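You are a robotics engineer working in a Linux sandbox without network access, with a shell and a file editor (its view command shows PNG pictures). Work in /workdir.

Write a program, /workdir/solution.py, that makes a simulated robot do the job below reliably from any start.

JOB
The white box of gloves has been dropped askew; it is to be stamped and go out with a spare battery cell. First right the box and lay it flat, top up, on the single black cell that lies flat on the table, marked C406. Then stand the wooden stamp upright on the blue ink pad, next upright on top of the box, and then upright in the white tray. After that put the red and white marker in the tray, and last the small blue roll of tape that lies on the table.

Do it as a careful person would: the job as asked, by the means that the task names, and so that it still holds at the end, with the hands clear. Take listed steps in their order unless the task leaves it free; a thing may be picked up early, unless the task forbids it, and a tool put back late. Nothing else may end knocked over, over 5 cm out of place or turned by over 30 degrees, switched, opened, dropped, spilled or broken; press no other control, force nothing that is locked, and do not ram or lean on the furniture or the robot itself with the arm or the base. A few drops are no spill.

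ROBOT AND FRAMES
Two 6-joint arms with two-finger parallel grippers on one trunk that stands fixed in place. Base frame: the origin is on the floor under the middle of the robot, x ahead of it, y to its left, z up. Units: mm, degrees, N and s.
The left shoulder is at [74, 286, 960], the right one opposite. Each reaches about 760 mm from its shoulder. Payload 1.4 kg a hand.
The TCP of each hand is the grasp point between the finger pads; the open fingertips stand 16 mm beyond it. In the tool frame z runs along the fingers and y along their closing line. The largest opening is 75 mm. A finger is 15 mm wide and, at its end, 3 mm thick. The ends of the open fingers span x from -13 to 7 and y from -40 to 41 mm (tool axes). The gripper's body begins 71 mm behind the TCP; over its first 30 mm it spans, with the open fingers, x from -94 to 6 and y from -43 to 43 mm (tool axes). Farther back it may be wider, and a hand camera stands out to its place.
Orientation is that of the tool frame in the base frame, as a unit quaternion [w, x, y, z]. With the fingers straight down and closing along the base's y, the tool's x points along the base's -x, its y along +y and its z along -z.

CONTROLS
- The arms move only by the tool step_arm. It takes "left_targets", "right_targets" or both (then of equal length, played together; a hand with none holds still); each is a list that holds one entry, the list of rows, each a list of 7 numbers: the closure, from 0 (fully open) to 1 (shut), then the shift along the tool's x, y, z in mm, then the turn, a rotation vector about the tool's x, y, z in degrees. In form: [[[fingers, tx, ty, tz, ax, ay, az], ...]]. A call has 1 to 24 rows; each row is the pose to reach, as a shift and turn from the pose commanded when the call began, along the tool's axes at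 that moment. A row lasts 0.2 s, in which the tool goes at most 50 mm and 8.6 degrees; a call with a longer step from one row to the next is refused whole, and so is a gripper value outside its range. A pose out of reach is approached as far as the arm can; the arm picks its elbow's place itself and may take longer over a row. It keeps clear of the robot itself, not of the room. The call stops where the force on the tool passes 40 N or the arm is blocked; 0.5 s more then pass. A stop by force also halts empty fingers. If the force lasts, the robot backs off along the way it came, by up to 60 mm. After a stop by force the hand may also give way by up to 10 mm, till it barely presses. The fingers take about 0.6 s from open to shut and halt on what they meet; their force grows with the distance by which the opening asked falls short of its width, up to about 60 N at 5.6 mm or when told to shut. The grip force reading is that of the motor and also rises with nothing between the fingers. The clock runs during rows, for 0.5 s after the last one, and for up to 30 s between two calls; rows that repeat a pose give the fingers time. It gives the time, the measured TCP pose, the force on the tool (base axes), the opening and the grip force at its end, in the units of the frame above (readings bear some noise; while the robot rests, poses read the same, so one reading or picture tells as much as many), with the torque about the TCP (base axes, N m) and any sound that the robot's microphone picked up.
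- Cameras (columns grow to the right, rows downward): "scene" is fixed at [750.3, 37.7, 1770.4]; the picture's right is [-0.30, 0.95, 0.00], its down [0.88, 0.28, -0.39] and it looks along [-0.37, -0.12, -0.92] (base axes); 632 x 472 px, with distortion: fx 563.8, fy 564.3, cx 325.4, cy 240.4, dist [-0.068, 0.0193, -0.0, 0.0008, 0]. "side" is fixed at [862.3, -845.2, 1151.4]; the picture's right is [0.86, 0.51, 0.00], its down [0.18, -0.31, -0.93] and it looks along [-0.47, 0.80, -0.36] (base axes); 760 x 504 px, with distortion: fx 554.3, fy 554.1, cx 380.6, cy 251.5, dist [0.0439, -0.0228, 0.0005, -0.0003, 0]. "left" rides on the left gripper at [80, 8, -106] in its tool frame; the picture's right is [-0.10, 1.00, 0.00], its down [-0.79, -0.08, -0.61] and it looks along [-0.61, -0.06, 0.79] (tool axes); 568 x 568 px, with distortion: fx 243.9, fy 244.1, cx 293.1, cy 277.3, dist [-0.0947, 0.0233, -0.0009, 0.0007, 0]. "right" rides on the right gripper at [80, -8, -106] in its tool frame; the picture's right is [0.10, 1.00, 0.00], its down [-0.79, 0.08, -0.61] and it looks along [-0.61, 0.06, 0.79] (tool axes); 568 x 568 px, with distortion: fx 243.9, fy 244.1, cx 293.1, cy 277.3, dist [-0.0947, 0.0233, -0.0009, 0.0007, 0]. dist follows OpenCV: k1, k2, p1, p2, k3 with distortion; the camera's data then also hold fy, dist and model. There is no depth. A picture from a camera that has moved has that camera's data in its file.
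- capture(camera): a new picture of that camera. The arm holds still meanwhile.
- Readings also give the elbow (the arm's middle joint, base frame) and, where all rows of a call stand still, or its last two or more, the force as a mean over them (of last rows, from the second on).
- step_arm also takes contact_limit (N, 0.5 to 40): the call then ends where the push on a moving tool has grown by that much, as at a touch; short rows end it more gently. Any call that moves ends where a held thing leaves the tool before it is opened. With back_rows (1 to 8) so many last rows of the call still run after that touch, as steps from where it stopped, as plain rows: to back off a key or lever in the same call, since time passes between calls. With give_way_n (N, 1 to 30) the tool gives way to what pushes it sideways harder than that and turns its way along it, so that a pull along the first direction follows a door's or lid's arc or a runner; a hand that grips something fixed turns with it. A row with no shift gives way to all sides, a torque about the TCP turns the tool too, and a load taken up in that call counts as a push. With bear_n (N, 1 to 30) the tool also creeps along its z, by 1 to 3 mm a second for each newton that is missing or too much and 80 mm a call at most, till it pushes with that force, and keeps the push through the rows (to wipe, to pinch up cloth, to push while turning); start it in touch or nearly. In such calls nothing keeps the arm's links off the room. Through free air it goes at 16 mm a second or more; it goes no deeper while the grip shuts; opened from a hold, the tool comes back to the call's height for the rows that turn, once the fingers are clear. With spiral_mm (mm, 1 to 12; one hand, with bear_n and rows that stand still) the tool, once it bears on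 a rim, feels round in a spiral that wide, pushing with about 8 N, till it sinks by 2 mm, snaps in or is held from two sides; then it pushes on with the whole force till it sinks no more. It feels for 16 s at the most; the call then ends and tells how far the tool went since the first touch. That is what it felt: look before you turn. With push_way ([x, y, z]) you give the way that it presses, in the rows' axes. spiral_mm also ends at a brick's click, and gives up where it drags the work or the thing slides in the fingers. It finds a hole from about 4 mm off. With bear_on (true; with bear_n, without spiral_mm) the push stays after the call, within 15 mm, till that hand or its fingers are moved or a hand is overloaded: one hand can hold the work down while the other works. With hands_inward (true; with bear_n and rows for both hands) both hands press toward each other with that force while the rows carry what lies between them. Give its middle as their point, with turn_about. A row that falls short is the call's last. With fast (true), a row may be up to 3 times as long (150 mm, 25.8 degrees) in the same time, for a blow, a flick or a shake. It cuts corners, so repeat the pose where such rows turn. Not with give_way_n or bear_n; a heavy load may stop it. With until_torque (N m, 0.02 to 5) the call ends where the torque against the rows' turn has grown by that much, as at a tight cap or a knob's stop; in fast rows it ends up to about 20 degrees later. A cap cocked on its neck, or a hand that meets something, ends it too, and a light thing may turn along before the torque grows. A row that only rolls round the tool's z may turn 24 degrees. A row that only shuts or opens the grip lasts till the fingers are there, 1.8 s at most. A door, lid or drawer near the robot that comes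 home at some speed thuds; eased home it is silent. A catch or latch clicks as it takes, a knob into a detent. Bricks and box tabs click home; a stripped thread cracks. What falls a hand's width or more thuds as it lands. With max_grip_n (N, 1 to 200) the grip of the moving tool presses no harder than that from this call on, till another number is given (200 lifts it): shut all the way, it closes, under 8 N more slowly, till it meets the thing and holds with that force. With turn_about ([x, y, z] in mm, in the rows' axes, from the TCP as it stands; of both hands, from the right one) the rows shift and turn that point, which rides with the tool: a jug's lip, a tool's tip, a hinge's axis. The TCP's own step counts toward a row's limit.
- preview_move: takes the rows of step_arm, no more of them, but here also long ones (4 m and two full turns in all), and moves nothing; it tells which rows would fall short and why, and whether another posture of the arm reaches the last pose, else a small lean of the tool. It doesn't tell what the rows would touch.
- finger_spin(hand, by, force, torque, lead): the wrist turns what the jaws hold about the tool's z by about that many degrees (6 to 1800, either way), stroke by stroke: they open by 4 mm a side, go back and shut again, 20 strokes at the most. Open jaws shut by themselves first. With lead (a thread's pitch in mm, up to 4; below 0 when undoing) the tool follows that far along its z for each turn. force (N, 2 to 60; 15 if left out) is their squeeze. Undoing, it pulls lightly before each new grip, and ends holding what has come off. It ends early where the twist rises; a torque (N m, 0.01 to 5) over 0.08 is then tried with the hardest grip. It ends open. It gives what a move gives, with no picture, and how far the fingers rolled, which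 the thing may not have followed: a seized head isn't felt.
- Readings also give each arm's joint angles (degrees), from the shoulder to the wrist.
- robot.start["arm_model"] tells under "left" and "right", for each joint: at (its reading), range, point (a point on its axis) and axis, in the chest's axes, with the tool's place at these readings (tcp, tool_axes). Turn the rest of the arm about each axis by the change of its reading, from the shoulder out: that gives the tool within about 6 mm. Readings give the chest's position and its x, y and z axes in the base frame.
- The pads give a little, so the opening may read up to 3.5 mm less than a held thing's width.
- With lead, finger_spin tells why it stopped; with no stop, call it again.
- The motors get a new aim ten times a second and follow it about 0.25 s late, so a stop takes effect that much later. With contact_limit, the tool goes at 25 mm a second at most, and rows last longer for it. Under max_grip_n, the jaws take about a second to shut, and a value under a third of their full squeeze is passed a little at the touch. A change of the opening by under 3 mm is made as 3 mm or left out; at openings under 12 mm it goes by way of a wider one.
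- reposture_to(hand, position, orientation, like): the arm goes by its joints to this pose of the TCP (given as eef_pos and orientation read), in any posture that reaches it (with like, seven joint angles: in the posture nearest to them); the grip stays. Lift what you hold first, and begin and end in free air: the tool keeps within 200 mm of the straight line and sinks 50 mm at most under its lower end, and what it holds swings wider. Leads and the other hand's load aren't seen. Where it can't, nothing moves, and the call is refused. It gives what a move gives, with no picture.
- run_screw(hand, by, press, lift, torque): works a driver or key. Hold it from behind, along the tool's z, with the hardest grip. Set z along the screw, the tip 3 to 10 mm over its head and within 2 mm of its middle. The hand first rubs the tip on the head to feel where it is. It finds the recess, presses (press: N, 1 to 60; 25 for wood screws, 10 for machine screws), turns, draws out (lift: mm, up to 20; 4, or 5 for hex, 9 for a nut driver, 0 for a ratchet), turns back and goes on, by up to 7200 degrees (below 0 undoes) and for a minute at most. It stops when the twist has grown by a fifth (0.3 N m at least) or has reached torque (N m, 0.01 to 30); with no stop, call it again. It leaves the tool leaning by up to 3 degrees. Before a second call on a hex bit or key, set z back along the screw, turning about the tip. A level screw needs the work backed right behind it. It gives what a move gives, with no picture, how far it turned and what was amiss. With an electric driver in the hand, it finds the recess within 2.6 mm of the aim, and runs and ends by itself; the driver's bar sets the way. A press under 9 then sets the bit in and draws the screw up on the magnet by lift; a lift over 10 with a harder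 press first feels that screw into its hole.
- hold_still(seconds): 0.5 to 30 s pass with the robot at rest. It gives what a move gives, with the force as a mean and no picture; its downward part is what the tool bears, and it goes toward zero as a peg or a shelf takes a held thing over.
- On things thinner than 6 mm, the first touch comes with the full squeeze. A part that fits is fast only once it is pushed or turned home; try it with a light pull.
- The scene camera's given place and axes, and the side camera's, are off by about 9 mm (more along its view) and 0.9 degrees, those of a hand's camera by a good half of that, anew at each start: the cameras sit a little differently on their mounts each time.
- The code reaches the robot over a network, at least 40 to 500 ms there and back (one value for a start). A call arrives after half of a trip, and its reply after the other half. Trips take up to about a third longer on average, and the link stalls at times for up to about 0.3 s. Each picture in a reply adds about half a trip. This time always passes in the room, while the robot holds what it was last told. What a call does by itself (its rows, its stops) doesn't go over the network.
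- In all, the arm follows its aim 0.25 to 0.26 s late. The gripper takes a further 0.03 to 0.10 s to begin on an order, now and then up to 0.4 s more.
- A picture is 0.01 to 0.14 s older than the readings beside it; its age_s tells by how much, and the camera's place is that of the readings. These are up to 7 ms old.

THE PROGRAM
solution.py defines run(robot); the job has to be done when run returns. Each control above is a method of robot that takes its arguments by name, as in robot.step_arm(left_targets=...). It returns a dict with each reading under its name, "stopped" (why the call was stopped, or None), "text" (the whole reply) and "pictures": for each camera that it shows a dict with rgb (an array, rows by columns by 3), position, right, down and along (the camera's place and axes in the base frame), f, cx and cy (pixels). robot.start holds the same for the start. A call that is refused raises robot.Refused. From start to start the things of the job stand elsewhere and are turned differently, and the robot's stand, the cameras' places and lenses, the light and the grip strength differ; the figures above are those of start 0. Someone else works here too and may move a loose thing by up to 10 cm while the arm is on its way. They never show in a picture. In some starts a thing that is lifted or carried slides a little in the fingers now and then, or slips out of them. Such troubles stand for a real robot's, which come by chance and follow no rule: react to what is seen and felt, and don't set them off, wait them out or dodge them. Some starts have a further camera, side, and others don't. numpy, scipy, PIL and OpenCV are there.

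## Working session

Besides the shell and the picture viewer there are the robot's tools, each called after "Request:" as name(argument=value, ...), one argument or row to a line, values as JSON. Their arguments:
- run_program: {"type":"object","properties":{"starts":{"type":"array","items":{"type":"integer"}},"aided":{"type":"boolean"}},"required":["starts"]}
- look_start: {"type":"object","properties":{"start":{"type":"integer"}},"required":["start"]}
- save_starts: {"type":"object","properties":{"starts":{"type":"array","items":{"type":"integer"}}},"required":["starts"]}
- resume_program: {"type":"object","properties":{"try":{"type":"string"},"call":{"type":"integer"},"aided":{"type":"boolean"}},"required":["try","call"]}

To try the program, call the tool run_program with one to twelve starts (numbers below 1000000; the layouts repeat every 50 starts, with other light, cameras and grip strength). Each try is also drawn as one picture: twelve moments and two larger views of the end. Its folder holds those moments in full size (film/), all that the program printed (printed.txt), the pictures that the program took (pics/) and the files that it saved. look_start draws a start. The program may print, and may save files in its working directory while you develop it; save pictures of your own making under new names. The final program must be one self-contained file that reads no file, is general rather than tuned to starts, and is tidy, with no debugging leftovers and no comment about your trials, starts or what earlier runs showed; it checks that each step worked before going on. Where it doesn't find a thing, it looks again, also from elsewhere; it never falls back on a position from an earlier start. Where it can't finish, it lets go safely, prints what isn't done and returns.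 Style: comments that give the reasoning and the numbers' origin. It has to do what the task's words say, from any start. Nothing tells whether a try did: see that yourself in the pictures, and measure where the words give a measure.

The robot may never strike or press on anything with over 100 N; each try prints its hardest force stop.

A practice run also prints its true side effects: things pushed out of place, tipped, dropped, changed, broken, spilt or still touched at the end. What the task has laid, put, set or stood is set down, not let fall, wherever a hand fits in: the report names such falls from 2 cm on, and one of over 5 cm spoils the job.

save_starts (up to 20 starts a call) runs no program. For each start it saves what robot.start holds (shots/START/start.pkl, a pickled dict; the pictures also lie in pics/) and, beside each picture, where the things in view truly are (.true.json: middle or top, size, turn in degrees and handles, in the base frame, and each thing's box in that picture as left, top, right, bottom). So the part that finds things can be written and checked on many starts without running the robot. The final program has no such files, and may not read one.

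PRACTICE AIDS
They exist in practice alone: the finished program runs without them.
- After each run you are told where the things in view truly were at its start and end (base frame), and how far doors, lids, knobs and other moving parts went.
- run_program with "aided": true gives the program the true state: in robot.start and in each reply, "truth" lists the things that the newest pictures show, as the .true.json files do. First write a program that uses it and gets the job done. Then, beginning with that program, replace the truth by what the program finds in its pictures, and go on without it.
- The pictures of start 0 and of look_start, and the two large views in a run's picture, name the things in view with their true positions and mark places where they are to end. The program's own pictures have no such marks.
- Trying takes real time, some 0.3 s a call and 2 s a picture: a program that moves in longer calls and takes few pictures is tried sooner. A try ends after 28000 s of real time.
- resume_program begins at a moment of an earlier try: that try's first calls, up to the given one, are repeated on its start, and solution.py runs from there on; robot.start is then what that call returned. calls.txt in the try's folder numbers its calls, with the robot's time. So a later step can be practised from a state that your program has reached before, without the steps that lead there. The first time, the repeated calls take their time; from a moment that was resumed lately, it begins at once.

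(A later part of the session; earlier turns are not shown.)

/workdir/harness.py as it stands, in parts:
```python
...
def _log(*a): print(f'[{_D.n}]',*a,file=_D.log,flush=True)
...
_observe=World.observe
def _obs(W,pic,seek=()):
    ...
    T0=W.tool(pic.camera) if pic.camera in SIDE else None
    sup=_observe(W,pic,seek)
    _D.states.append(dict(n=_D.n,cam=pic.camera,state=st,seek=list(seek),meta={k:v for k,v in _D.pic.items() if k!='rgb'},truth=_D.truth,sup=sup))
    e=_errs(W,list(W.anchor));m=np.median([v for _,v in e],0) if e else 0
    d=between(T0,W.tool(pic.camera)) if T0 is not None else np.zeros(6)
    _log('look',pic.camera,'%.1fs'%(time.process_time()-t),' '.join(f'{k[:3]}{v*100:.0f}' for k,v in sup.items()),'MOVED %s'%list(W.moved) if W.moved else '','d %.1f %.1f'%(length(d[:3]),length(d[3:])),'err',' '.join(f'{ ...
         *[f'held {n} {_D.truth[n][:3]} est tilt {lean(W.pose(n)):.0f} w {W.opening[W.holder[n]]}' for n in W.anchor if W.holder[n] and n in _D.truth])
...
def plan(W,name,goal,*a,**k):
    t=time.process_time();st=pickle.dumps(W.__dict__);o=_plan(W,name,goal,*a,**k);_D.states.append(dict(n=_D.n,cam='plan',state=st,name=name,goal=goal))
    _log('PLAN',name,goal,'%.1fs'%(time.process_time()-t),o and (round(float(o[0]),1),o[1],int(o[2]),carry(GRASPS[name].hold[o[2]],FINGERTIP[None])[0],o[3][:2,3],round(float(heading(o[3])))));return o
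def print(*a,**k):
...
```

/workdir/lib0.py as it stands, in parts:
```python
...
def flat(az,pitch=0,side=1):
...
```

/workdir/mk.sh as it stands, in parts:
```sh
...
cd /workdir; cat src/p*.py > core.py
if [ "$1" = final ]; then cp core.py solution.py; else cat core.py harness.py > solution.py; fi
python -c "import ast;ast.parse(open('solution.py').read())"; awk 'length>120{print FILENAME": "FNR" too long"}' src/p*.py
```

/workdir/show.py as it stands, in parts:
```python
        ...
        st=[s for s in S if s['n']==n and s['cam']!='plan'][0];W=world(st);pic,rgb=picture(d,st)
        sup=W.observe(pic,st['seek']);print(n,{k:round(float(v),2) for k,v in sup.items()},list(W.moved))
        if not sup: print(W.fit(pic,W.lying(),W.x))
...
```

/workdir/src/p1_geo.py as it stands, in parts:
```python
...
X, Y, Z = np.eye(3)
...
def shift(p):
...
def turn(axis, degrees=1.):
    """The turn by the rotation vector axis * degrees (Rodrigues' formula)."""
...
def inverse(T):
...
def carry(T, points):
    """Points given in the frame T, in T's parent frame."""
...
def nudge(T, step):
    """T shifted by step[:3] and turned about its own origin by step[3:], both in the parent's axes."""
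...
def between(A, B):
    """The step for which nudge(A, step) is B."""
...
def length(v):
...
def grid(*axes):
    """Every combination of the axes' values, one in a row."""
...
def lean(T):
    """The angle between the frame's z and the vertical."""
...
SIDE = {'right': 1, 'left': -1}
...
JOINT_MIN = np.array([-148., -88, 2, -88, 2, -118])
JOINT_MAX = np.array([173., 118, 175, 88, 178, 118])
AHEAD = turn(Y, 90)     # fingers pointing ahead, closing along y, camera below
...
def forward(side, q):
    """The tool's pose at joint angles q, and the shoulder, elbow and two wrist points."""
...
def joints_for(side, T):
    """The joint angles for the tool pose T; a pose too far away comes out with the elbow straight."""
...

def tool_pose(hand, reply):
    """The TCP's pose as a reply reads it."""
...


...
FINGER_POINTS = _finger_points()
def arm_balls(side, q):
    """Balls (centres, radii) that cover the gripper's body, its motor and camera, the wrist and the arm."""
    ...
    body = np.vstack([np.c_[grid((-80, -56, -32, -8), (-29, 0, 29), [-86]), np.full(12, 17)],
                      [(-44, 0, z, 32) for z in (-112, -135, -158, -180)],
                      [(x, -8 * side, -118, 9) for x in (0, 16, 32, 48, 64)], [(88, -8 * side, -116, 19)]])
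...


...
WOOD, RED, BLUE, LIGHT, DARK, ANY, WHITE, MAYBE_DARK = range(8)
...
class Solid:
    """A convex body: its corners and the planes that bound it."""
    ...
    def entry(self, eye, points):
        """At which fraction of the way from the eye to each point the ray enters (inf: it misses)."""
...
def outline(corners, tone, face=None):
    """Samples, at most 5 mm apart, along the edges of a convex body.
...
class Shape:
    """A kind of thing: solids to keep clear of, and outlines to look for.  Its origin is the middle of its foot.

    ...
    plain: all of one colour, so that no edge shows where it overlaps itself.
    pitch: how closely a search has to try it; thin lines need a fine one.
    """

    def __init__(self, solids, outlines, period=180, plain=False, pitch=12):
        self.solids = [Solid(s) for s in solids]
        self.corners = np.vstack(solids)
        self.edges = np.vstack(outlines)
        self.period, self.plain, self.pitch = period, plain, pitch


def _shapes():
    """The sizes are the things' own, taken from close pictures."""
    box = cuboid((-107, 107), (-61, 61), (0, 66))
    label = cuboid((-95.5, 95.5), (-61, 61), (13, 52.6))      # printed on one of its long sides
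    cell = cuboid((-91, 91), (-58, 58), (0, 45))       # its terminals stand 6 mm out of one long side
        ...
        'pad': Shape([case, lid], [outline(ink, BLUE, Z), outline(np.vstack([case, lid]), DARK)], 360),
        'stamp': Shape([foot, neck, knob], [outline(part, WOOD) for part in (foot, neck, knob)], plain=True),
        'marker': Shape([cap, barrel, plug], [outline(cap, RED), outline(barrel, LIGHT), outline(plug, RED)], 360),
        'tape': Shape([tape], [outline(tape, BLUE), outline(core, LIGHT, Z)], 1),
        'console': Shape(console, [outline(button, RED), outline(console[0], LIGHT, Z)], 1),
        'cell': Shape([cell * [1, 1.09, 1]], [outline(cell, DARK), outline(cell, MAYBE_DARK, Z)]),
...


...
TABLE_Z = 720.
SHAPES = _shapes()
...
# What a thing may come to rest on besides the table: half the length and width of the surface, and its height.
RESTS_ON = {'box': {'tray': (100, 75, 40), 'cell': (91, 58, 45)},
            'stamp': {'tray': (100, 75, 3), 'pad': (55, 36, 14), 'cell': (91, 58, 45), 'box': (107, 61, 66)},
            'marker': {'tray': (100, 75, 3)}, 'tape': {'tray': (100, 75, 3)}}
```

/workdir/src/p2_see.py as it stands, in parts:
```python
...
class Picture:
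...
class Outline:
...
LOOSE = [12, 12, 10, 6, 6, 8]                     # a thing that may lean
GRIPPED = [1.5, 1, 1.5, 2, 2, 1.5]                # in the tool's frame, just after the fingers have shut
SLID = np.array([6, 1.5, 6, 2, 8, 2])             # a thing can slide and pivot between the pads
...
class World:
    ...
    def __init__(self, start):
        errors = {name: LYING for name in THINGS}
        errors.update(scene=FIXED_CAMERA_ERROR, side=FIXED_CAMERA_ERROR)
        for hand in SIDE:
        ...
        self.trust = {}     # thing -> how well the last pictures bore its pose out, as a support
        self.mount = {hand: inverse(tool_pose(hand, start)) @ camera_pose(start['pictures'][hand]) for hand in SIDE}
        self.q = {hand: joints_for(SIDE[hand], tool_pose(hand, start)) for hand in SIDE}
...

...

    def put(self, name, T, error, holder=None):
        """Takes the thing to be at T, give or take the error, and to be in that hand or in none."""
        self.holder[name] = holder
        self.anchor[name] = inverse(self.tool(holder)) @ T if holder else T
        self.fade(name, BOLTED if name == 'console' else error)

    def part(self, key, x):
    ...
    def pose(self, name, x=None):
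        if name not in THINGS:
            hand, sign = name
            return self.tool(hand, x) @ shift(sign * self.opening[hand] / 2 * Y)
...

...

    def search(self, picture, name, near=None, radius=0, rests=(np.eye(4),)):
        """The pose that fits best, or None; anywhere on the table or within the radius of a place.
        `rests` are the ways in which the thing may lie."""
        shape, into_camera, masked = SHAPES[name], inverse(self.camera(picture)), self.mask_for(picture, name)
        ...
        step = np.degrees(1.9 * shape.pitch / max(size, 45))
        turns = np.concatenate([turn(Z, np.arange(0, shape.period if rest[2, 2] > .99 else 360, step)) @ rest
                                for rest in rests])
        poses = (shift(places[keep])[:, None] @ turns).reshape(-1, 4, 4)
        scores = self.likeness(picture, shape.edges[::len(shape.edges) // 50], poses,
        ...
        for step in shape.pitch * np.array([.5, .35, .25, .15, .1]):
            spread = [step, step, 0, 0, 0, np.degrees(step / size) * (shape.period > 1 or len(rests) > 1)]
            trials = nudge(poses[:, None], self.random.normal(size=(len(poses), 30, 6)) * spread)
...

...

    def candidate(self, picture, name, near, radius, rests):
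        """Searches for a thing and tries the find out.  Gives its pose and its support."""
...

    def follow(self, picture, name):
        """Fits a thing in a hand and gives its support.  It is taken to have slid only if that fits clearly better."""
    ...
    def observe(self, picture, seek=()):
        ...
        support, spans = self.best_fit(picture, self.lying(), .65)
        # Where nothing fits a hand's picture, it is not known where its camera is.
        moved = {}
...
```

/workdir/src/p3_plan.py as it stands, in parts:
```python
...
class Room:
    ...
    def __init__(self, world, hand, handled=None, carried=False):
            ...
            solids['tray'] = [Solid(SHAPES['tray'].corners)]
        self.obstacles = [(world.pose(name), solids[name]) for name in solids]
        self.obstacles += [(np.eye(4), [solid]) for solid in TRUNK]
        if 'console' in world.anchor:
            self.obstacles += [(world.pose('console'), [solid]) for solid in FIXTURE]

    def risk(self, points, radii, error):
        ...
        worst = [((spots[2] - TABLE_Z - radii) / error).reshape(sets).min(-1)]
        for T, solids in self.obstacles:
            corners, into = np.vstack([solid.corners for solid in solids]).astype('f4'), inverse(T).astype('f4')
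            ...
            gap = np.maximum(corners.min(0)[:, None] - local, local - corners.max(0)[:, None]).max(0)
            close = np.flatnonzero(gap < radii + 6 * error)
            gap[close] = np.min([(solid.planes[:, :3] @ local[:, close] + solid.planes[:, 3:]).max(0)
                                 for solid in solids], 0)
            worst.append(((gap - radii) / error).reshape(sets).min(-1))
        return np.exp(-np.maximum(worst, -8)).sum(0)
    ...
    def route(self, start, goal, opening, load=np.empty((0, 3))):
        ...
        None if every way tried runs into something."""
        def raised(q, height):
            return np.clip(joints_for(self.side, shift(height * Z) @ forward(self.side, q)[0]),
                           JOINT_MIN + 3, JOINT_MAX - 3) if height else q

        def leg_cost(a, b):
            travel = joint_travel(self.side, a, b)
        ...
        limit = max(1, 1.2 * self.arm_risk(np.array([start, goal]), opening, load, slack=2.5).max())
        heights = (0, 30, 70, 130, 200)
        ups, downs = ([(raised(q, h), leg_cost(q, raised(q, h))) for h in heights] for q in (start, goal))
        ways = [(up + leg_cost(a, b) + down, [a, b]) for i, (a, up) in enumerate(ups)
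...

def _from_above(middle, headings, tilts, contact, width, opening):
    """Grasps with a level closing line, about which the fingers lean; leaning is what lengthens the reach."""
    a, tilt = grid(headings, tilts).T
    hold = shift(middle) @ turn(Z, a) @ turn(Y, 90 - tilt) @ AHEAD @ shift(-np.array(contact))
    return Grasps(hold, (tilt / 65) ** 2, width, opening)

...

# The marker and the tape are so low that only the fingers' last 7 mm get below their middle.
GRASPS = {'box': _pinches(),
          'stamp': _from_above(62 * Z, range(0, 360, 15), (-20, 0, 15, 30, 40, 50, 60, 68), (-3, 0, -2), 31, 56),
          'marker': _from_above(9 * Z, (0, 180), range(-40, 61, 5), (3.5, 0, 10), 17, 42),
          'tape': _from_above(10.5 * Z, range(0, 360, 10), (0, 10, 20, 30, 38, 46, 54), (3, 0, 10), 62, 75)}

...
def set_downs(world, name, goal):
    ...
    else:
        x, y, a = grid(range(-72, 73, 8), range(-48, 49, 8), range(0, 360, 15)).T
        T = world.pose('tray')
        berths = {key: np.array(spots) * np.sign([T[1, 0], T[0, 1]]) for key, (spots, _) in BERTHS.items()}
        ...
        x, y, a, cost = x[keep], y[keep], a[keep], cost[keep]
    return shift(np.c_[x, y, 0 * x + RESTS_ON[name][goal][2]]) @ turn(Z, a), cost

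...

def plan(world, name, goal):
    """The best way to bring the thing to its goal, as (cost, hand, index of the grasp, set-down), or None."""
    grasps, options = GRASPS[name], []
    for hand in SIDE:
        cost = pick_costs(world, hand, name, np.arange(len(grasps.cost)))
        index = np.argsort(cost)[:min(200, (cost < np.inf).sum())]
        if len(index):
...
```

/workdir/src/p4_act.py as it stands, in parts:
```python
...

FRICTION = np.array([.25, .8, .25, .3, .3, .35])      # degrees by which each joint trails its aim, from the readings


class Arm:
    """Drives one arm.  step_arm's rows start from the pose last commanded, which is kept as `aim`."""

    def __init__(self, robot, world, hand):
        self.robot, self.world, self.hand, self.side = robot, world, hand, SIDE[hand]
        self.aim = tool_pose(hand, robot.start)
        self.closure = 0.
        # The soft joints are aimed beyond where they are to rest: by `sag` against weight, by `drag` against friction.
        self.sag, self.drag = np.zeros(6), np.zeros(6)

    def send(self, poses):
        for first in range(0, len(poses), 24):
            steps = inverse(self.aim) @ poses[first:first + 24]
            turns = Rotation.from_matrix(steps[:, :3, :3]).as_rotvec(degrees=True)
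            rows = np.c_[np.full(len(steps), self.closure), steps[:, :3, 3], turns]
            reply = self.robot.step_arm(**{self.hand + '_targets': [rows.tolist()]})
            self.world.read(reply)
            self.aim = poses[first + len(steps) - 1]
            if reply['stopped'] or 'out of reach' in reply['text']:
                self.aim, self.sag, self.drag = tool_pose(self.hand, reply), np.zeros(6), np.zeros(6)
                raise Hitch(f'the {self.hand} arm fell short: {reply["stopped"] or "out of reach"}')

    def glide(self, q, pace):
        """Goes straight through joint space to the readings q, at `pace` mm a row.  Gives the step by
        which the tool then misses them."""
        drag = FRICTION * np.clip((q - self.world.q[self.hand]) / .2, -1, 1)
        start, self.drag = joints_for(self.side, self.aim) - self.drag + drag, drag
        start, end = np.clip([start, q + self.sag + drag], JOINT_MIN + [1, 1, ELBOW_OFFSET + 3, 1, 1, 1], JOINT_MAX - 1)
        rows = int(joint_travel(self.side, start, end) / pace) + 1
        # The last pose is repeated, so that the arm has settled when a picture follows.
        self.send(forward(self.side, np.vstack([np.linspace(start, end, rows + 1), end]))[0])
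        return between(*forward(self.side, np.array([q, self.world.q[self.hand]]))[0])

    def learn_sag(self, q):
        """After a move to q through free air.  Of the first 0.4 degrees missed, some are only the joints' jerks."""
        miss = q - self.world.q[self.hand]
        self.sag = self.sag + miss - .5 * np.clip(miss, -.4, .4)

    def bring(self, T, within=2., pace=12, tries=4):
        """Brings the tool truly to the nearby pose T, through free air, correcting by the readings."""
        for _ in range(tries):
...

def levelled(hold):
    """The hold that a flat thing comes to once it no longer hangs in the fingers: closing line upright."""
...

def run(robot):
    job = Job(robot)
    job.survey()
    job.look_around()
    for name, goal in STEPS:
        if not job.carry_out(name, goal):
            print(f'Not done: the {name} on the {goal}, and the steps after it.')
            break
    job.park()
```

View /workdir/v/a.png

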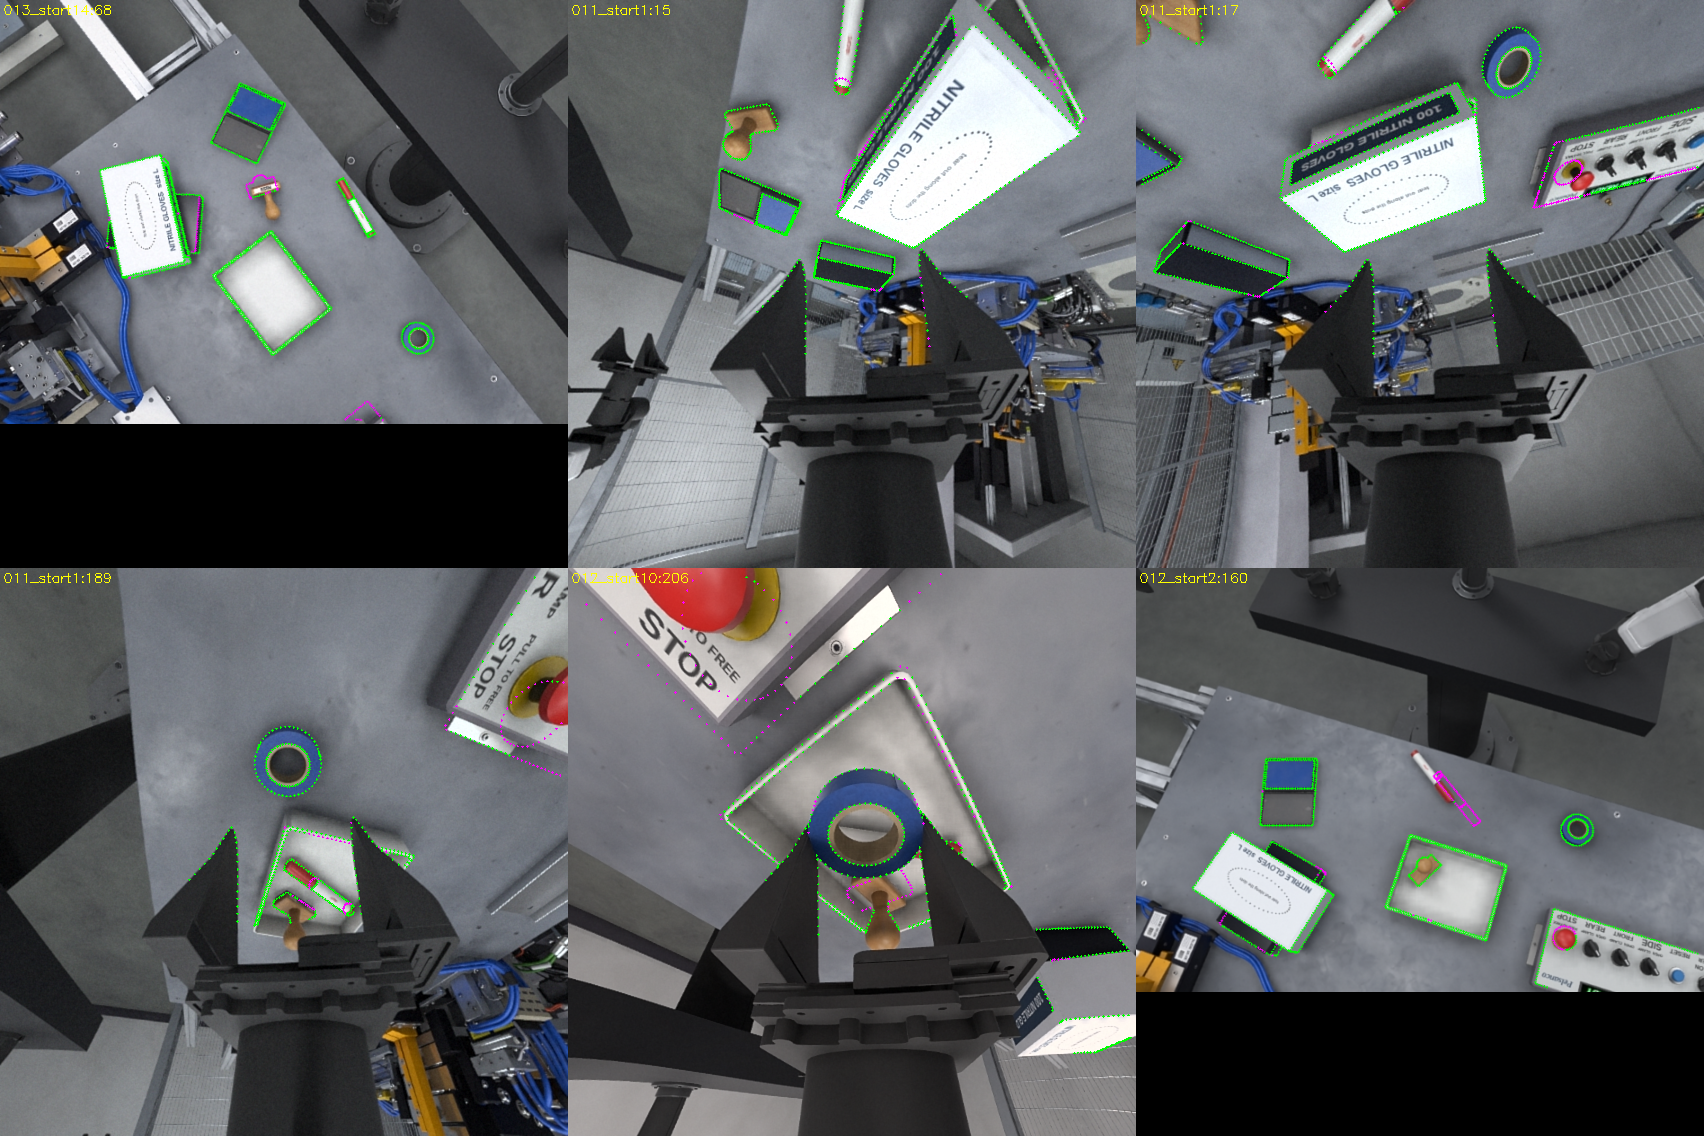

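```bash
cd /workdir && cp -r src src_v1 && python - <<'E'
import re
def sub(f,a,b):
    s=open(f).read();assert s.count(a)==1,(f,a,s.count(a));open(f,'w').write(s.replace(a,b))
f='src/p1_geo.py'
sub(f,"""[(-44, 0, z, 32) for z in (-112, -135, -158, -180)],""","""[(-44, 0, z, 32) for z in (-112, -135, -158, -180)], [(-82, y, -107, 20) for y in (-8, 8)],""")
sub(f,"""Shape(console, [outline(button, RED), outline(console[0], LIGHT, Z)], 1)""","""Shape(console, [outline(button, RED)], 1)""")
sub(f,'''def tool_pose(hand, reply):''','''def raised(side, q, height):
    """The joint angles for the tool that much higher, and drawn in as far as it takes to keep the elbow bent."""
    inward = -np.arange(0, 200, 5)[:, None] * turn(Z, side * q[0])[:3, 0]
    higher = joints_for(side, shift(height * Z + inward) @ forward(side, q)[0])
    return np.clip(higher[np.argmax(higher[:, 2] > min(q[2], 40) - 1)], JOINT_MIN + 3, JOINT_MAX - 3)


def tool_pose(hand, reply):''')
sub(f,'''    pitch: how closely a search has to try it; thin lines need a fine one.
    """

    def __init__(self, solids, outlines, period=180, plain=False, pitch=12):
        self.solids = [Solid(s) for s in solids]
        self.corners = np.vstack(solids)
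        self.edges = np.vstack(outlines)
        self.period, self.plain, self.pitch = period, plain, pitch
''','''    pitch: how closely a search has to try it; thin lines need a fine one.
    falls: the turns into the other ways in which it can lie or lean.
    """

    def __init__(self, solids, outlines, period=180, plain=False, pitch=12, falls=()):
        self.solids = [Solid(s) for s in solids]
        self.corners = np.vstack(solids)
        self.edges = np.vstack(outlines)
        self.period, self.plain, self.pitch = period, plain, pitch
        self.rests = [np.eye(4)]
        for T in falls:
            low, high = (limit(carry(T, self.corners), 0) for limit in (np.min, np.max))
            self.rests.append(shift(-np.r_[(low + high)[:2] / 2, low[2]]) @ T)
''')
sub(f,"""for part in (foot, neck, knob)], plain=True),""","""for part in (foot, neck, knob)], plain=True,
                       falls=[turn(X, 90), turn(Y, 106)]),""")
sub(f,"""outline(plug, RED)], 360),""","""outline(plug, RED)], 360,
                        falls=[turn(Y, 20), turn(Y, -20)]),       # with one end on the tray's rim""")
sub(f,"""outline(core, LIGHT, Z)], 1),""","""outline(core, LIGHT, Z)], 1, falls=[turn(Y, 40), turn(Y, 90)]),""")
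sub(f,'''RESTS_ON = {'box': {'tray': (100, 75, 40), 'cell': (91, 58, 45)},
            'stamp': {'tray': (100, 75, 3), 'pad': (55, 36, 14), 'cell': (91, 58, 45), 'box': (107, 61, 66)},
            'marker': {'tray': (100, 75, 3)}, 'tape': {'tray': (100, 75, 3)}}''','''RESTS_ON = {'box': {'tray': (100, 75, 40), 'cell': (91, 58, 45)},
            'stamp': {'tray': (100, 75, 3), 'pad': (55, 36, 14), 'cell': (91, 58, 45), 'box': (107, 61, 66)},
            'marker': {'tray': (100, 75, 3)}, 'tape': {'tray': (100, 75, 3)}}
SMALL = ['stamp', 'marker', 'tape']


def rest_height(name, goal):
    return 0 if goal == 'free spot' else RESTS_ON[name][goal][2]''')

f='src/p2_see.py'
sub(f,"errors.update(scene=FIXED_CAMERA_ERROR, side=FIXED_CAMERA_ERROR)","errors['scene'] = FIXED_CAMERA_ERROR")
sub(f,'''        self.mount = {hand''','''        self.free_spot = None       # the pose of the place on the table that is chosen for putting a thing aside
        self.mount = {hand''')
sub(f,'''    def put(self, name, T, error, holder=None):
        """Takes the thing to be at T, give or take the error, and to be in that hand or in none."""
        self.holder[name] = holder
        self.anchor[name] = inverse(self.tool(holder)) @ T if holder else T
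        self.fade(name, BOLTED if name == 'console' else error)
''','''    def put(self, name, T, error=None, holder=None):
        """Takes the thing to be at T, give or take the error, and to be in that hand or in none."""
        self.holder[name] = holder
        self.anchor[name] = inverse(self.tool(holder)) @ T if holder else T
        self.fade(name, error or (BOLTED if name == 'console' else LYING if lean(T) < 3 else LOOSE))
''')
sub(f,'''        if name not in THINGS:
            hand, sign = name''','''        if name == 'free spot':
            return self.free_spot
        if name in FINGERS:
            hand, sign = name''')
sub(f,'''    def search(self, picture, name, near=None, radius=0, rests=(np.eye(4),)):
        """The pose that fits best, or None; anywhere on the table or within the radius of a place.
        `rests` are the ways in which the thing may lie."""''','''    def search(self, picture, name, near, radius, rest):
        """The pose that fits best, or None; anywhere on the table or within the radius of a place.
        `rest` is the way in which the thing is taken to lie."""''')
sub(f,'''        turns = np.concatenate([turn(Z, np.arange(0, shape.period if rest[2, 2] > .99 else 360, step)) @ rest
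                                for rest in rests])
        poses = (shift(places[keep])[:, None] @ turns).reshape(-1, 4, 4)''','''        period = 360 if lean(rest) else shape.period
        poses = (shift(places[keep])[:, None] @ turn(Z, np.arange(0, period, step)) @ rest).reshape(-1, 4, 4)''')
sub(f,"(shape.period > 1 or len(rests) > 1)]","(period > 1)]")
s=open(f).read()
a=s.index("    def candidate(");b=s.index("    def follow(")
s=s[:a]+'''    def candidate(self, picture, name, near, radius, rest):
        """Searches for a thing and tries the find out.  Gives its pose and its support."""
        T = self.search(picture, name, near, radius, rest)
        if T is None:
            return None, 0
        before = self.saved()
        self.put(name, T)
        support, T = self.fit(picture, [name], self.x)[0].get(name, 0), self.pose(name)
        self.restore(before)
        return T, support

    def find(self, picture, name, old, everywhere):
        """A pose for the thing that fits clearly better than its old support, or None."""
        near, radius = (None, 0) if everywhere else (self.pose(name)[:3, 3], 40 if old > FOUND else 130)
        rests = SHAPES[name].rests
        if name == 'box' and 'tray' not in self.anchor:
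            rests = [shift(40 * Z)]       # it was dropped onto the tray, which it mostly hides
        if name == 'tray' and name not in self.anchor:
            if 'box' not in self.anchor:
                return None
            near, radius = self.pose('box')[:3, 3], 70
        best, needed = None, max(FOUND, old + .2)
        for rest in rests:
            if needed < .95:
                T, support = self.candidate(picture, name, near, radius, rest)
                # A fallen thing is rarer and has more freedom to fit, so it must fit better.
                if support > needed + .1 * (lean(rest) > 0):
                    best, needed = T, support
        return best

    def clearness(self, picture, name, span):
        """The share of a thing's outline that is in view.  A hand's camera sees far things too small and flat."""
        T = inverse(self.camera(picture)) @ self.pose(name)
        view = Outline(picture, SHAPES[name].edges, T)
        return 0 if picture.camera in SIDE and length(T[:3, 3]) > 420 else span / (view.span @ (view.tone != MAYBE_DARK))

'''+s[b:]
a=s.index("        # Where nothing fits a hand's picture");
s=s[:a]+'''        clear = {name: self.clearness(picture, name, spans[name]) for name in support}
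        moved = {}
        # Where nothing fits a hand's picture, it is not known where its camera is.
        for name in THINGS if support or hand not in SIDE else ():
            old = support.get(name, self.trust.get(name, 0))
            if not self.holder.get(name) and old < SURE and (name in seek or clear.get(name, 0) > .55):
                T = self.find(picture, name, old, name in seek)
                if T is not None:
                    moved[name] = T
                    self.put(name, T)
        misfits = [name for name, share in support.items() if share < .4 and name not in moved]
        if moved or misfits:
            # The wrong outlines may have pulled at the rest, so the picture is taken in anew without them.
            fitted = self.x
            self.restore(before)
            for name, T in moved.items():
                self.put(name, T)
            support.update(self.fit(picture, [name for name in self.lying() if name not in misfits], fitted)[0])
        for name, share in support.items():
            # A glimpse of an outline changes the trust in its place less than a full view.
            weight = 1 if name in moved else min(clear.get(name, 0), .8)
            self.trust[name] = weight * share + (1 - weight) * self.trust.get(name, 0)
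        for name in self.anchor:
            if self.holder[name]:
                support[name] = self.follow(picture, name)
        return support
'''
open(f,'w').write(s)

f='src/p3_plan.py'
sub(f,'''        self.obstacles = [(world.pose(name), solids[name]) for name in solids]
        self.obstacles += [(np.eye(4), [solid]) for solid in TRUNK]
        if 'console' in world.anchor:
            self.obstacles += [(world.pose('console'), [solid]) for solid in FIXTURE]''','''        # The stamp topples at a touch, so it gets a wider berth: pose, solids and margin of each obstacle.
        self.obstacles = [(world.pose(name), solids[name], 10 * (name == 'stamp' != handled)) for name in solids]
        self.obstacles += [(np.eye(4), [solid], 0) for solid in TRUNK]
        if 'console' in world.anchor:
            self.obstacles += [(world.pose('console'), [solid], 0) for solid in FIXTURE]''')
sub(f,"for T, solids in self.obstacles:","for T, solids, margin in self.obstacles:")
sub(f,"np.flatnonzero(gap < radii + 6 * error)","np.flatnonzero(gap < radii + margin + 6 * error)")
sub(f,"worst.append(((gap - radii) / error)","worst.append(((gap - radii - margin) / error)")
sub(f,'''        def raised(q, height):
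            return np.clip(joints_for(self.side, shift(height * Z) @ forward(self.side, q)[0]),
                           JOINT_MIN + 3, JOINT_MAX - 3) if height else q

''','')
sub(f,'''        heights = (0, 30, 70, 130, 200)
        ups, downs = ([(raised(q, h), leg_cost(q, raised(q, h))) for h in heights] for q in (start, goal))''','''        ups, downs = ([(above, leg_cost(q, above)) for above in [q] + [raised(self.side, q, h) for h in (30, 70, 130, 200)]]
                      for q in (start, goal))''')
sub(f,'''def _from_above(middle, headings, tilts, contact, width, opening):
    """Grasps with a level closing line, about which the fingers lean; leaning is what lengthens the reach."""
    a, tilt = grid(headings, tilts).T
    hold = shift(middle) @ turn(Z, a) @ turn(Y, 90 - tilt) @ AHEAD @ shift(-np.array(contact))
    return Grasps(hold, (tilt / 65) ** 2, width, opening)''','''def _from_above(middle, headings, tilts, contacts, width, opening):
    """Grasps with a level closing line, about which the fingers lean; leaning is what lengthens the reach.
    contacts: where the thing's middle may lie between the pads, the better place first."""
    a, tilt, k = grid(headings, tilts, range(len(contacts))).T
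    hold = shift(middle) @ turn(Z, a) @ turn(Y, 90 - tilt) @ AHEAD @ shift(-np.array(contacts)[k.astype(int)])
    return Grasps(hold, (tilt / 65) ** 2 + 2 * k, width, opening)''')
sub(f,'''# The marker and the tape are so low that only the fingers' last 7 mm get below their middle.''','''# The marker, the tape and a fallen stamp are so low that only the fingers' tips get below their middle.''')
sub(f,'''_from_above(62 * Z, range(0, 360, 15), (-20, 0, 15, 30, 40, 50, 60, 68), (-3, 0, -2), 31, 56),''','''_from_above(62 * Z, range(0, 360, 15), (-55, -48, -20, 0, 15, 30, 40, 50, 60, 68, 75),
                               [(-3, 0, -2), (1, 0, 7)], 31, 56),''')
sub(f,"(3.5, 0, 10), 17, 42)","[(3.5, 0, 10)], 17, 42)")
sub(f,"(0, 10, 20, 30, 38, 46, 54), (3, 0, 10), 62, 75)","(0, 10, 20, 30, 38, 46, 54), [(3, 0, 10)], 62, 75)")
sub(f,'''    else:
        x, y, a = grid(range(-72''','''    elif goal == 'free spot':
        x, y, a = grid((-15, 0, 15), (-15, 0, 15), range(0, 360, 15)).T
        cost = (x ** 2 + y ** 2) / 20 ** 2
    else:
        x, y, a = grid(range(-72''')
sub(f,"0 * x + RESTS_ON[name][goal][2]])","0 * x + rest_height(name, goal)])")
sub(f,'''def plan(world, name, goal):
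    """The best way to bring the thing to its goal, as (cost, hand, index of the grasp, set-down), or None."""
    grasps, options = GRASPS[name], []
    for hand in SIDE:
        cost = pick_costs(world, hand, name, np.arange(len(grasps.cost)))
''','''def plan(world, name, goal, failed=()):
    """The best way to bring the thing to its goal, as (cost, hand, index of the grasp, set-down), or None.
    Grasps like those that have failed, given as (hand, index), cost more."""
    grasps, options = GRASPS[name], []
    for hand in SIDE:
        cost = pick_costs(world, hand, name, np.arange(len(grasps.cost)))
        for k in (k for failing_hand, k in failed if failing_hand == hand):
            cost += 2 * np.exp(-length(carry(grasps.entry - grasps.entry[k], -100 * Z[None])[:, 0]) / 40)
''')
open(f,'a').write('''

def swept_by(world, option):
    """Points that the arm and the box take up in this way of moving the box."""
    _, hand, k, end = option
    grasps, ends = GRASPS['box'], np.array([world.pose('box'), world.pose('cell') @ end])
    tools = stance(ends @ grasps.hold[k], grasps.stand_off(ends, k))
    parts = arm_balls(SIDE[hand], world.reading_for(hand, tools))[0], carry(tools, FINGER_POINTS), carry(ends, surface('box'))
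    return np.vstack([part.reshape(-1, 3) for part in parts])


def in_the_way(world, option):
    """The small thing that makes moving the box much riskier than it need be, and the points from
    which to keep it; None if there is none."""
    state, present = world.saved(), [name for name in SMALL if name in world.anchor]
    world.anchor = {name: T for name, T in world.anchor.items() if name not in present}
    bare = plan(world, 'box', 'cell')
    world.restore(state)
    if bare is None or not present or option and option[0] < bare[0] + 3:
        return None
    swept = swept_by(world, bare)
    return min(present, key=lambda name: length(carry(world.pose(name), surface(name))[:, None] - swept).min()), swept


def free_spot(world, name, avoid=np.empty((0, 3))):
    """A place for the thing with room around it, near the middle of where both hands reach."""
    spots = grid(range(300, 521, 10), range(-300, 301, 10), [TABLE_Z + 40])
    # Between the things that are on it, there surely is table.
    sides = ConvexHull([world.pose(other)[:2, 3] for other in world.anchor]).equations
    outside = np.maximum((spots[:, :2] @ sides[:, :2].T + sides[:, 2]).max(1), 0)
    points = np.vstack([avoid] + [carry(world.pose(other), SHAPES[other].corners if other == 'console' else surface(other))
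                                  for other in world.lying() if other != name])
    room = np.array([length(points - spot).min() for spot in spots])
    cost = outside / 5 + np.exp((130 - room) / 25) + (length(spots[:, :2] - [400, 0]) / 200) ** 2
    cost[world.floor_under('stamp', spots[:, :2]) > TABLE_Z] = np.inf
    return shift(spots[cost.argmin()] - 40 * Z)
''')

f='src/p4_act.py'
s=open(f).read()
a=s.index("class Arm:");b=s.index("def levelled(")
s=s[:a]+'''class Arm:
    """Drives one arm.  step_arm's rows start from the pose last commanded, which is kept as `aim`."""

    def __init__(self, robot, world, hand):
        self.robot, self.world, self.hand, self.side = robot, world, hand, SIDE[hand]
        self.aim = tool_pose(hand, robot.start)
        self.closure = 0.
        # The soft joints are aimed beyond where they are to rest: by `sag` against weight, by `drag` against friction.
        self.sag, self.empty_sag, self.drag = np.zeros((3, 6))
        self.grasp = None       # the index of the grasp with which it holds a thing
        self.way_back = None    # while the fingers are around something: the joint readings that free them

    def send(self, poses):
        for first in range(0, len(poses), 24):
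            steps = inverse(self.aim) @ poses[first:first + 24]
            turns = Rotation.from_matrix(steps[:, :3, :3]).as_rotvec(degrees=True)
            rows = np.c_[np.full(len(steps), self.closure), steps[:, :3, 3], turns]
            reply = self.robot.step_arm(**{self.hand + '_targets': [rows.tolist()]})
            self.world.read(reply)
            self.aim = poses[first + len(steps) - 1]
            if reply['stopped'] or 'out of reach' in reply['text']:
                self.aim, self.drag = tool_pose(self.hand, reply), np.zeros(6)
                raise Hitch(f'the {self.hand} arm fell short ({reply["stopped"] or "out of reach"})')

    def glide(self, q, pace):
        """Goes straight through joint space to the readings q, at `pace` mm a row.  Gives the step by
        which the tool then misses them."""
        drag = FRICTION * np.clip((q - self.world.q[self.hand]) / .2, -1, 1)
        start, self.drag = joints_for(self.side, self.aim) - self.drag + drag, drag
        start, end = np.clip([start, q + self.sag + drag], JOINT_MIN + [1, 1, 24, 1, 1, 1], JOINT_MAX - 1)
        # The true arm falls behind its readings if a nearly straight elbow moves over 3 degrees a row.
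        rows = int(max(joint_travel(self.side, start, end) / pace, abs(end - start)[2] / 3)) + 1
        # The last pose is repeated, so that the arm has settled when a picture follows.
        self.send(forward(self.side, np.vstack([np.linspace(start, end, rows + 1), end]))[0])
        return between(*forward(self.side, np.array([q, self.world.q[self.hand]]))[0])

    def learn_sag(self, q):
        """After a move to q through free air.  Of the first 0.4 degrees missed, some are only the joints' jerks."""
        miss = q - self.world.q[self.hand]
        self.sag = np.clip(self.sag + miss - .5 * np.clip(miss, -.4, .4), -5, 5)      # the box makes up to 4 degrees

    def bring(self, T, within=2., pace=12, tries=3):
        """Brings the tool truly to the nearby pose T, through free air, correcting by the readings."""
        for _ in range(tries):
            q = self.world.reading_for(self.hand, T, here=True)
            miss = self.glide(q, pace)
            self.learn_sag(q)
            if length(miss[:3]) < within and length(miss[3:]) < within:
                break

    def relax(self):
        """Aims the arm where it is, so that it neither presses nor springs when the fingers move."""
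        self.glide(self.world.q[self.hand], 6)

    def touch_down(self, T):
        """Lowers the tool past T, where its load should touch, till the readings show that it is held up.
        In free air they keep within 3 mm; 7 mm of overtravel make about 3 N."""
        for depth in np.arange(7, max(T[2, 3] - TABLE_Z, 8), 6):
            if self.glide(self.world.reading_for(self.hand, shift(-depth * Z) @ T, here=True), 4)[2] > 4:
                break
        self.relax()

    def set_fingers(self, opening):
        self.closure = 1 - opening / 75
        self.send(np.array([self.aim] * 2))

    def back_out(self):
        q, self.way_back = self.way_back, None
        if q is not None:
            self.glide(q, 8)
            self.learn_sag(q)


# ---------------------------------------------------------------- the job

STEPS = [('box', 'cell'), ('stamp', 'pad'), ('stamp', 'box'), ('stamp', 'tray'), ('marker', 'tray'), ('tape', 'tray')]
PARKED = np.array([-60., 20, 80, 80, 90, 0])      # high and out to the arm's own side, fingers down
# Joint readings from which a hand's camera overlooks the table.  They differ in every wrist joint,
# which tells these joints' errors apart.
LOOKOUTS = np.array([[5., 8, 85, 70, 90, 0], [25, 25, 78, 55, 72, -20], [35, 22, 80, 58, 112, 25]])


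class Job:
    def __init__(self, robot):
        self.robot, self.world = robot, World(robot.start)
        self.arms = {hand: Arm(robot, self.world, hand) for hand in SIDE}
        self.rounds = 0         # how often the hands have looked around
        self.unsure = True      # whether the table has to be surveyed before anything else is done
        self.dropped = set()    # things that have not been set down since they slipped out

    # -- looking and getting about

    def look(self, camera, seek=()):
        picture = Picture(camera, self.robot.capture(camera=camera)['pictures'][camera])
        return self.world.observe(picture, seek)

    def doubted(self, names=THINGS, trust=.65):
        return [name for name in names if self.world.trust.get(name, 0) < trust]

    def load(self, hand):
        """The thing in the hand, or None."""
        return next((name for name, holder in self.world.holder.items() if holder == hand), None)

    def travel(self, hand, q, name=None):
        """Takes the hand, with what it holds, to the joint readings q by a free way."""
        world, arm, load = self.world, self.arms[hand], self.load(hand)
        arm.back_out()
        points = carry(inverse(world.tool(hand)) @ world.pose(load), surface(load)) if load else np.empty((0, 3))
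        stops = Room(world, hand, name).route(world.q[hand], q, world.opening[hand], points)
        if stops is None:
            raise Hitch(f'there is no free way for the {hand} arm')
        for stop in stops:
            arm.glide(stop, 15 if load == 'box' else 28)
        arm.learn_sag(q)

    def park(self, hands=SIDE):
        for hand in hands:
            if not self.load(hand) and abs(self.world.q[hand] - PARKED).max() > 8:
                self.travel(hand, PARKED)

    def look_around(self):
        """Looks over the table with each free hand's camera, which also shows the errors of the arm's
        readings.  From the second time on it looks from other places."""
        for hand in SIDE if not any(self.world.holder.values()) else ():
            for q in LOOKOUTS + min(self.rounds, 1) * self.world.random.uniform(-1, 1, (3, 6)) * [15, 5, 0, 15, 15, 20]:
                self.travel(hand, q)
                self.look(hand, self.doubted())
            self.park()
        self.rounds += 1

    def survey(self, needed):
        """Takes stock at the start and after a hitch: what the hands still hold and where the things are."""
        world = self.world
        for hand, arm in self.arms.items():
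            name = self.load(hand)
            if name and world.opening[hand] < EMPTY:
                T = world.pose(name)
                world.put(name, settled(T, world.floor_under(name, T[None, :2, 3])[0]))
                world.trust[name], arm.way_back = 0, raised(arm.side, world.q[hand], 40)
                self.dropped.add(name)
            if self.load(hand) != 'box':
                arm.sag = np.zeros(6)
        self.park()
        self.look('scene', self.doubted())
        if not self.rounds or self.doubted(needed):
            self.look_around()
        for name in self.doubted(needed, .45):
            raise Hitch(f'the {name} is nowhere to be seen')
        self.unsure = False

    # -- taking and putting

    def confirm(self, hand, name):
        if self.look(hand).get(name, 0) < .5:
            self.world.trust[name] = 0
            raise Hitch(f'the {name} is not where it was')

    def take(self, hand, name, index):
        world, arm, grasps = self.world, self.arms[hand], GRASPS[name]

        def pose(share):
            """The tool's pose at this share of the way out from the grasp."""
            T = world.pose(name)
            return shift(share * grasps.stand_off(T, index)) @ T @ grasps.entry[index]

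        def check():
            self.confirm(hand, name)
            strayed = length((pose(0) - planned)[:3, 3])
            if strayed > 25 or pick_costs(world, hand, name, np.array([index]))[0] > cost + 3:
                raise Hitch(f'things have shifted around the {name}')

        cost, planned = pick_costs(world, hand, name, np.array([index]))[0], pose(0)
        self.park([other for other in SIDE if other != hand])
        arm.set_fingers(grasps.opening)
        self.travel(hand, raised(arm.side, world.reading_for(hand, pose(1.15)), 45), name)
        check()
        for share in (1.15, .85, .4) if name == 'box' else (.8, .35):
            arm.bring(pose(share))
            arm.way_back = world.reading_for(hand, pose(1.15), here=True)
            check()
        arm.empty_sag = arm.sag
        for _ in range(3):
            arm.bring(pose(0), pace=6, tries=2)
            arm.sag = arm.empty_sag         # what was missed here may be due to a touch
            arm.relax()
            self.look(hand)
            # Shutting the fingers centres the thing between them and squares it; the rest of the miss stays.
            T = world.pose(name)
            miss = between(inverse(grasps.entry[index]), inverse(world.tool(hand)) @ T) * [1, 0, 1, 0, 1, 0]
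            if length((inverse(pose(0)) @ world.tool(hand))[[0, 2], 3]) < 4.5:
                break
        else:
            raise Hitch(f'the fingers do not get around the {name}')
        arm.set_fingers(0)
        if not -4.5 < world.opening[hand] - grasps.width < 3:     # the pads give by up to 3.5 mm
            arm.set_fingers(grasps.opening)
            world.trust[name] = 0
            raise Hitch(f'the fingers missed the {name}')
        world.put(name, world.tool(hand) @ nudge(inverse(grasps.hold[index]), miss), GRIPPED, hand)
        arm.grasp, arm.way_back = index, None
        self.dropped.discard(name)
        if name == 'box':
            world.loosen((hand, 'posture'), LOADED_ERROR)
            world.loosen('tray', [3, 3, 0, 0, 0, 2])       # it may be dragged along a little
        arm.bring(shift(HOVER) @ T @ grasps.hold[index], 6, pace=8)

    def in_hand(self, hand, name):
        """Looks at the thing in the hand, where it may have slid, and gives the tool's pose in its frame."""
        if self.world.opening[hand] < EMPTY:
            raise Hitch(f'the {name} has slipped out')
        self.look(hand)
        return inverse(self.world.pose(name)) @ self.world.tool(hand)

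    def put(self, hand, name, goal):
        """Sets the held thing down on its goal.  False if that can't be done with the hold that it has."""
        world, arm, grasps = self.world, self.arms[hand], GRASPS[name]

        def choose():
            hold = self.in_hand(hand, name)
            hold = levelled(hold) if name == 'box' else hold
            pairs = best_pairs(world, hand, name, goal, np.array([arm.grasp]), hold[None], np.zeros(1))
            return pairs[0][2] if pairs else None

        def pose(height):
            return shift(height * Z) @ world.pose(goal) @ end @ inverse(world.pose(name)) @ world.tool(hand)

        for _ in range(3):
            end = choose()
            if end is None:
                return False
            if abs(between(world.tool(hand), pose(55))).max() < 15:
                break
            self.travel(hand, world.reading_for(hand, pose(55), here=name == 'box'), name)
            self.look('scene')
        if goal in self.doubted(trust=.45):
            raise Hitch(f'the {goal} is not where it was')
        for height, within in (45, 5), (22, 3):
            arm.bring(pose(height), within, pace=8)
            self.in_hand(hand, name)
        arm.bring(pose(10), pace=8, tries=2)
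        if name == 'box':
            # Aimed as if it were empty, the arm sinks under the box till the cell bears it.
            arm.sag = arm.empty_sag
            world.fade((hand, 'posture'), POSTURE_ERROR)
            hold = levelled(inverse(world.pose(name)) @ world.tool(hand))
            arm.glide(world.reading_for(hand, shift(-3 * Z) @ world.pose(goal) @ end @ hold), 4)
            arm.relax()
        else:
            arm.touch_down(pose(0))
        self.in_hand(hand, name)
        self.let_go(hand, name, world.pose(goal)[2, 3] + rest_height(name, goal))
        self.confirm(hand, name)
        return True

    def let_go(self, hand, name, height):
        """Opens the fingers from a thing that rests at this height, and frees them."""
        world, arm, grasps = self.world, self.arms[hand], GRASPS[name]
        T = settled(world.pose(name), height)
        away = shift(1.15 * grasps.stand_off(T, arm.grasp)) @ world.tool(hand)
        arm.way_back = world.reading_for(hand, away, here=True)
        world.put(name, T, JUST_SET_DOWN)
        arm.set_fingers(grasps.opening)
        arm.back_out()

    # -- the steps

    def is_on(self, name, goal):
        world = self.world
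        if world.holder.get(name) or self.doubted([name, goal], .45):
            return False
        local = inverse(world.pose(goal)) @ world.pose(name)
        half_x, half_y = {'cell': (35, 30), 'pad': (25, 16), 'box': (75, 40), 'tray': (88, 63)}[goal]
        return (abs(local[:3, 3] - rest_height(name, goal) * Z) < (half_x, half_y, 7)).all() and lean(local) < 8

    def advance(self, name, goal, failed):
        """Moves the thing to its goal; or, where that can't be done at once, it or another to a free spot."""
        world = self.world
        held = next(filter(None, map(self.load, SIDE)), None)
        if held is None:
            option = plan(world, name, goal, failed)
            blocker = in_the_way(world, option) if name == 'box' else None
            if blocker or option is None and name != 'box':
                name, goal = blocker[0] if blocker else name, 'free spot'
                world.free_spot = free_spot(world, *blocker or [name])
                option = plan(world, name, goal)
            elif option:
                failed.append(option[1:3])       # it only counts if there is another attempt
            if option is None:
                raise Hitch(f'no grasp of the {name} leads to the {goal}')
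            self.take(option[1], name, option[2])
        elif held != name:
            name, goal = held, 'free spot'
        hand = world.holder[name]
        if not self.put(hand, name, goal):
            world.free_spot = free_spot(world, name)
            if name == 'box' or not self.put(hand, name, 'free spot'):
                raise Hitch(f'there is no place for the {name}')

    def carry_out(self, name, goal):
        """Brings the thing to its goal; True once it is seen there."""
        failed, needed = [], [name, goal]
        for _ in range(8):
            try:
                if self.unsure or self.doubted(needed, .45):
                    self.survey(needed)
                # What has fallen into place is still taken up and set down, if it can be.
                if self.is_on(name, goal) and (name not in self.dropped or not plan(self.world, name, goal)):
                    return True
                self.advance(name, goal, failed)
            except (Hitch, self.robot.Refused) as hitch:
                print(f'Trying again: {hitch}.')
                self.unsure = True
        return not self.unsure and self.is_on(name, goal)

    def withdraw(self):
        """Lowers what a hand still holds onto whatever is under it, lets go, and parks the arms."""
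        for hand, arm in self.arms.items():
            for _ in range(3):
                try:
                    name = self.load(hand)
                    if name:
                        arm.touch_down(self.world.tool(hand))
                        arm.sag = np.zeros(6)
                        self.let_go(hand, name, self.world.pose(name)[2, 3])
                    self.park([hand])
                    break
                except (Hitch, self.robot.Refused) as hitch:
                    print(f'While withdrawing: {hitch}.')


'''+s[b:]
a=s.index("def run(robot):")
s=s[:a]+'''def run(robot):
    job = Job(robot)
    # After the steps, the table is surveyed again, and each thing's last step is repeated if it no longer holds.
    last_steps = list(dict(STEPS).items())
    for done, step in enumerate(STEPS + last_steps):
        job.unsure |= done == len(STEPS)
        if not job.carry_out(*step):
            for name, goal in STEPS[done:] or [step]:
                print(f'Not done: the {name} on the {goal}.')
            break
    job.withdraw()
'''
s=s.replace("# degrees by which each joint trails its aim, from the readings\n","# degrees by which each joint trails its aim, from the readings\nEMPTY = 5       # an opening under this means that the fingers have shut on nothing\n")
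open(f,'w').write(s)
sub('src/p2_see.py',"GRIPPED = [","JUST_SET_DOWN = [4, 4, 1, .5, .5, 3]              # opening fingers may push it a little\nGRIPPED = [")
s=open('harness.py').read()
s=s.replace("    sup=_observe(W,pic,seek)\n","    an=dict(W.anchor);sup=_observe(W,pic,seek);mv=[k for k in W.anchor if W.anchor[k] is not an.get(k)]\n").replace("'MOVED %s'%list(W.moved) if W.moved else ''","'MOVED %s'%mv if mv else ''")
s=s.replace("_log('PLAN',name,goal,","_log('PLAN' if len(W.anchor)>5 else 'BARE',name,goal.replace(' ',''),")
open('harness.py','w').write(s)
s=open('show.py').read().replace(",list(W.moved))",")");open('show.py','w').write(s)
E
./mk.sh; cat t9.py
```

```text
src/p2_see.py: 437 too long
src/p3_plan.py: 80 too long
src/p3_plan.py: 279 too long
src/p3_plan.py: 302 too long
from dev import *
STEPS=[('box','cell'),('stamp','pad'),('stamp','box'),('stamp','tray'),('marker','tray'),('tape','tray')]
def world_of(s):
    W=World(tr.start(s));TT=true_poses(tr.truth(s))
    for n,T in TT.items(): W.put(n,T,LYING)
    return W
if __name__=='__main__':
  print({k:len(g.cost) for k,g in GRASPS.items()})
  for s in (map(int,sys.argv[1:]) if len(sys.argv)>1 else tr.S):
    W=world_of(s);l=[];t=time.time()
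    for name,goal in STEPS:
        o=plan(W,name,goal)
        if o is None:
            l.append(f'{name[:3]}>{goal[:3]} NONE');
            E,c=set_downs(W,name,goal);W.put(name,W.pose(goal)@E[c.argmin()],LYING);continue
        c,h,k,e=o;G=GRASPS[name];pc=pick_costs(W,h,name,np.array([k]))[0]
        if name=='box':
            tip=carry(G.hold[k],FINGERTIP[None])[0];l.append(f'{h[0]} {c:.1f}/{pc:.1f}/{G.cost[k]:.1f} tip{tip[0]:.0f},{tip[1]:.0f} e{e[0,3]:.0f},{e[1,3]:.0f},{heading(e)%180:.0f}')
        else: l.append(f'{h[0]} {c:.1f}/{pc:.1f} t{180-lean(G.hold[k]):.0f}')
        W.put(name,W.pose(goal)@e,LYING)
    print(s,'%.0fs'%(time.time()-t),' | '.join(l),flush=True)
```

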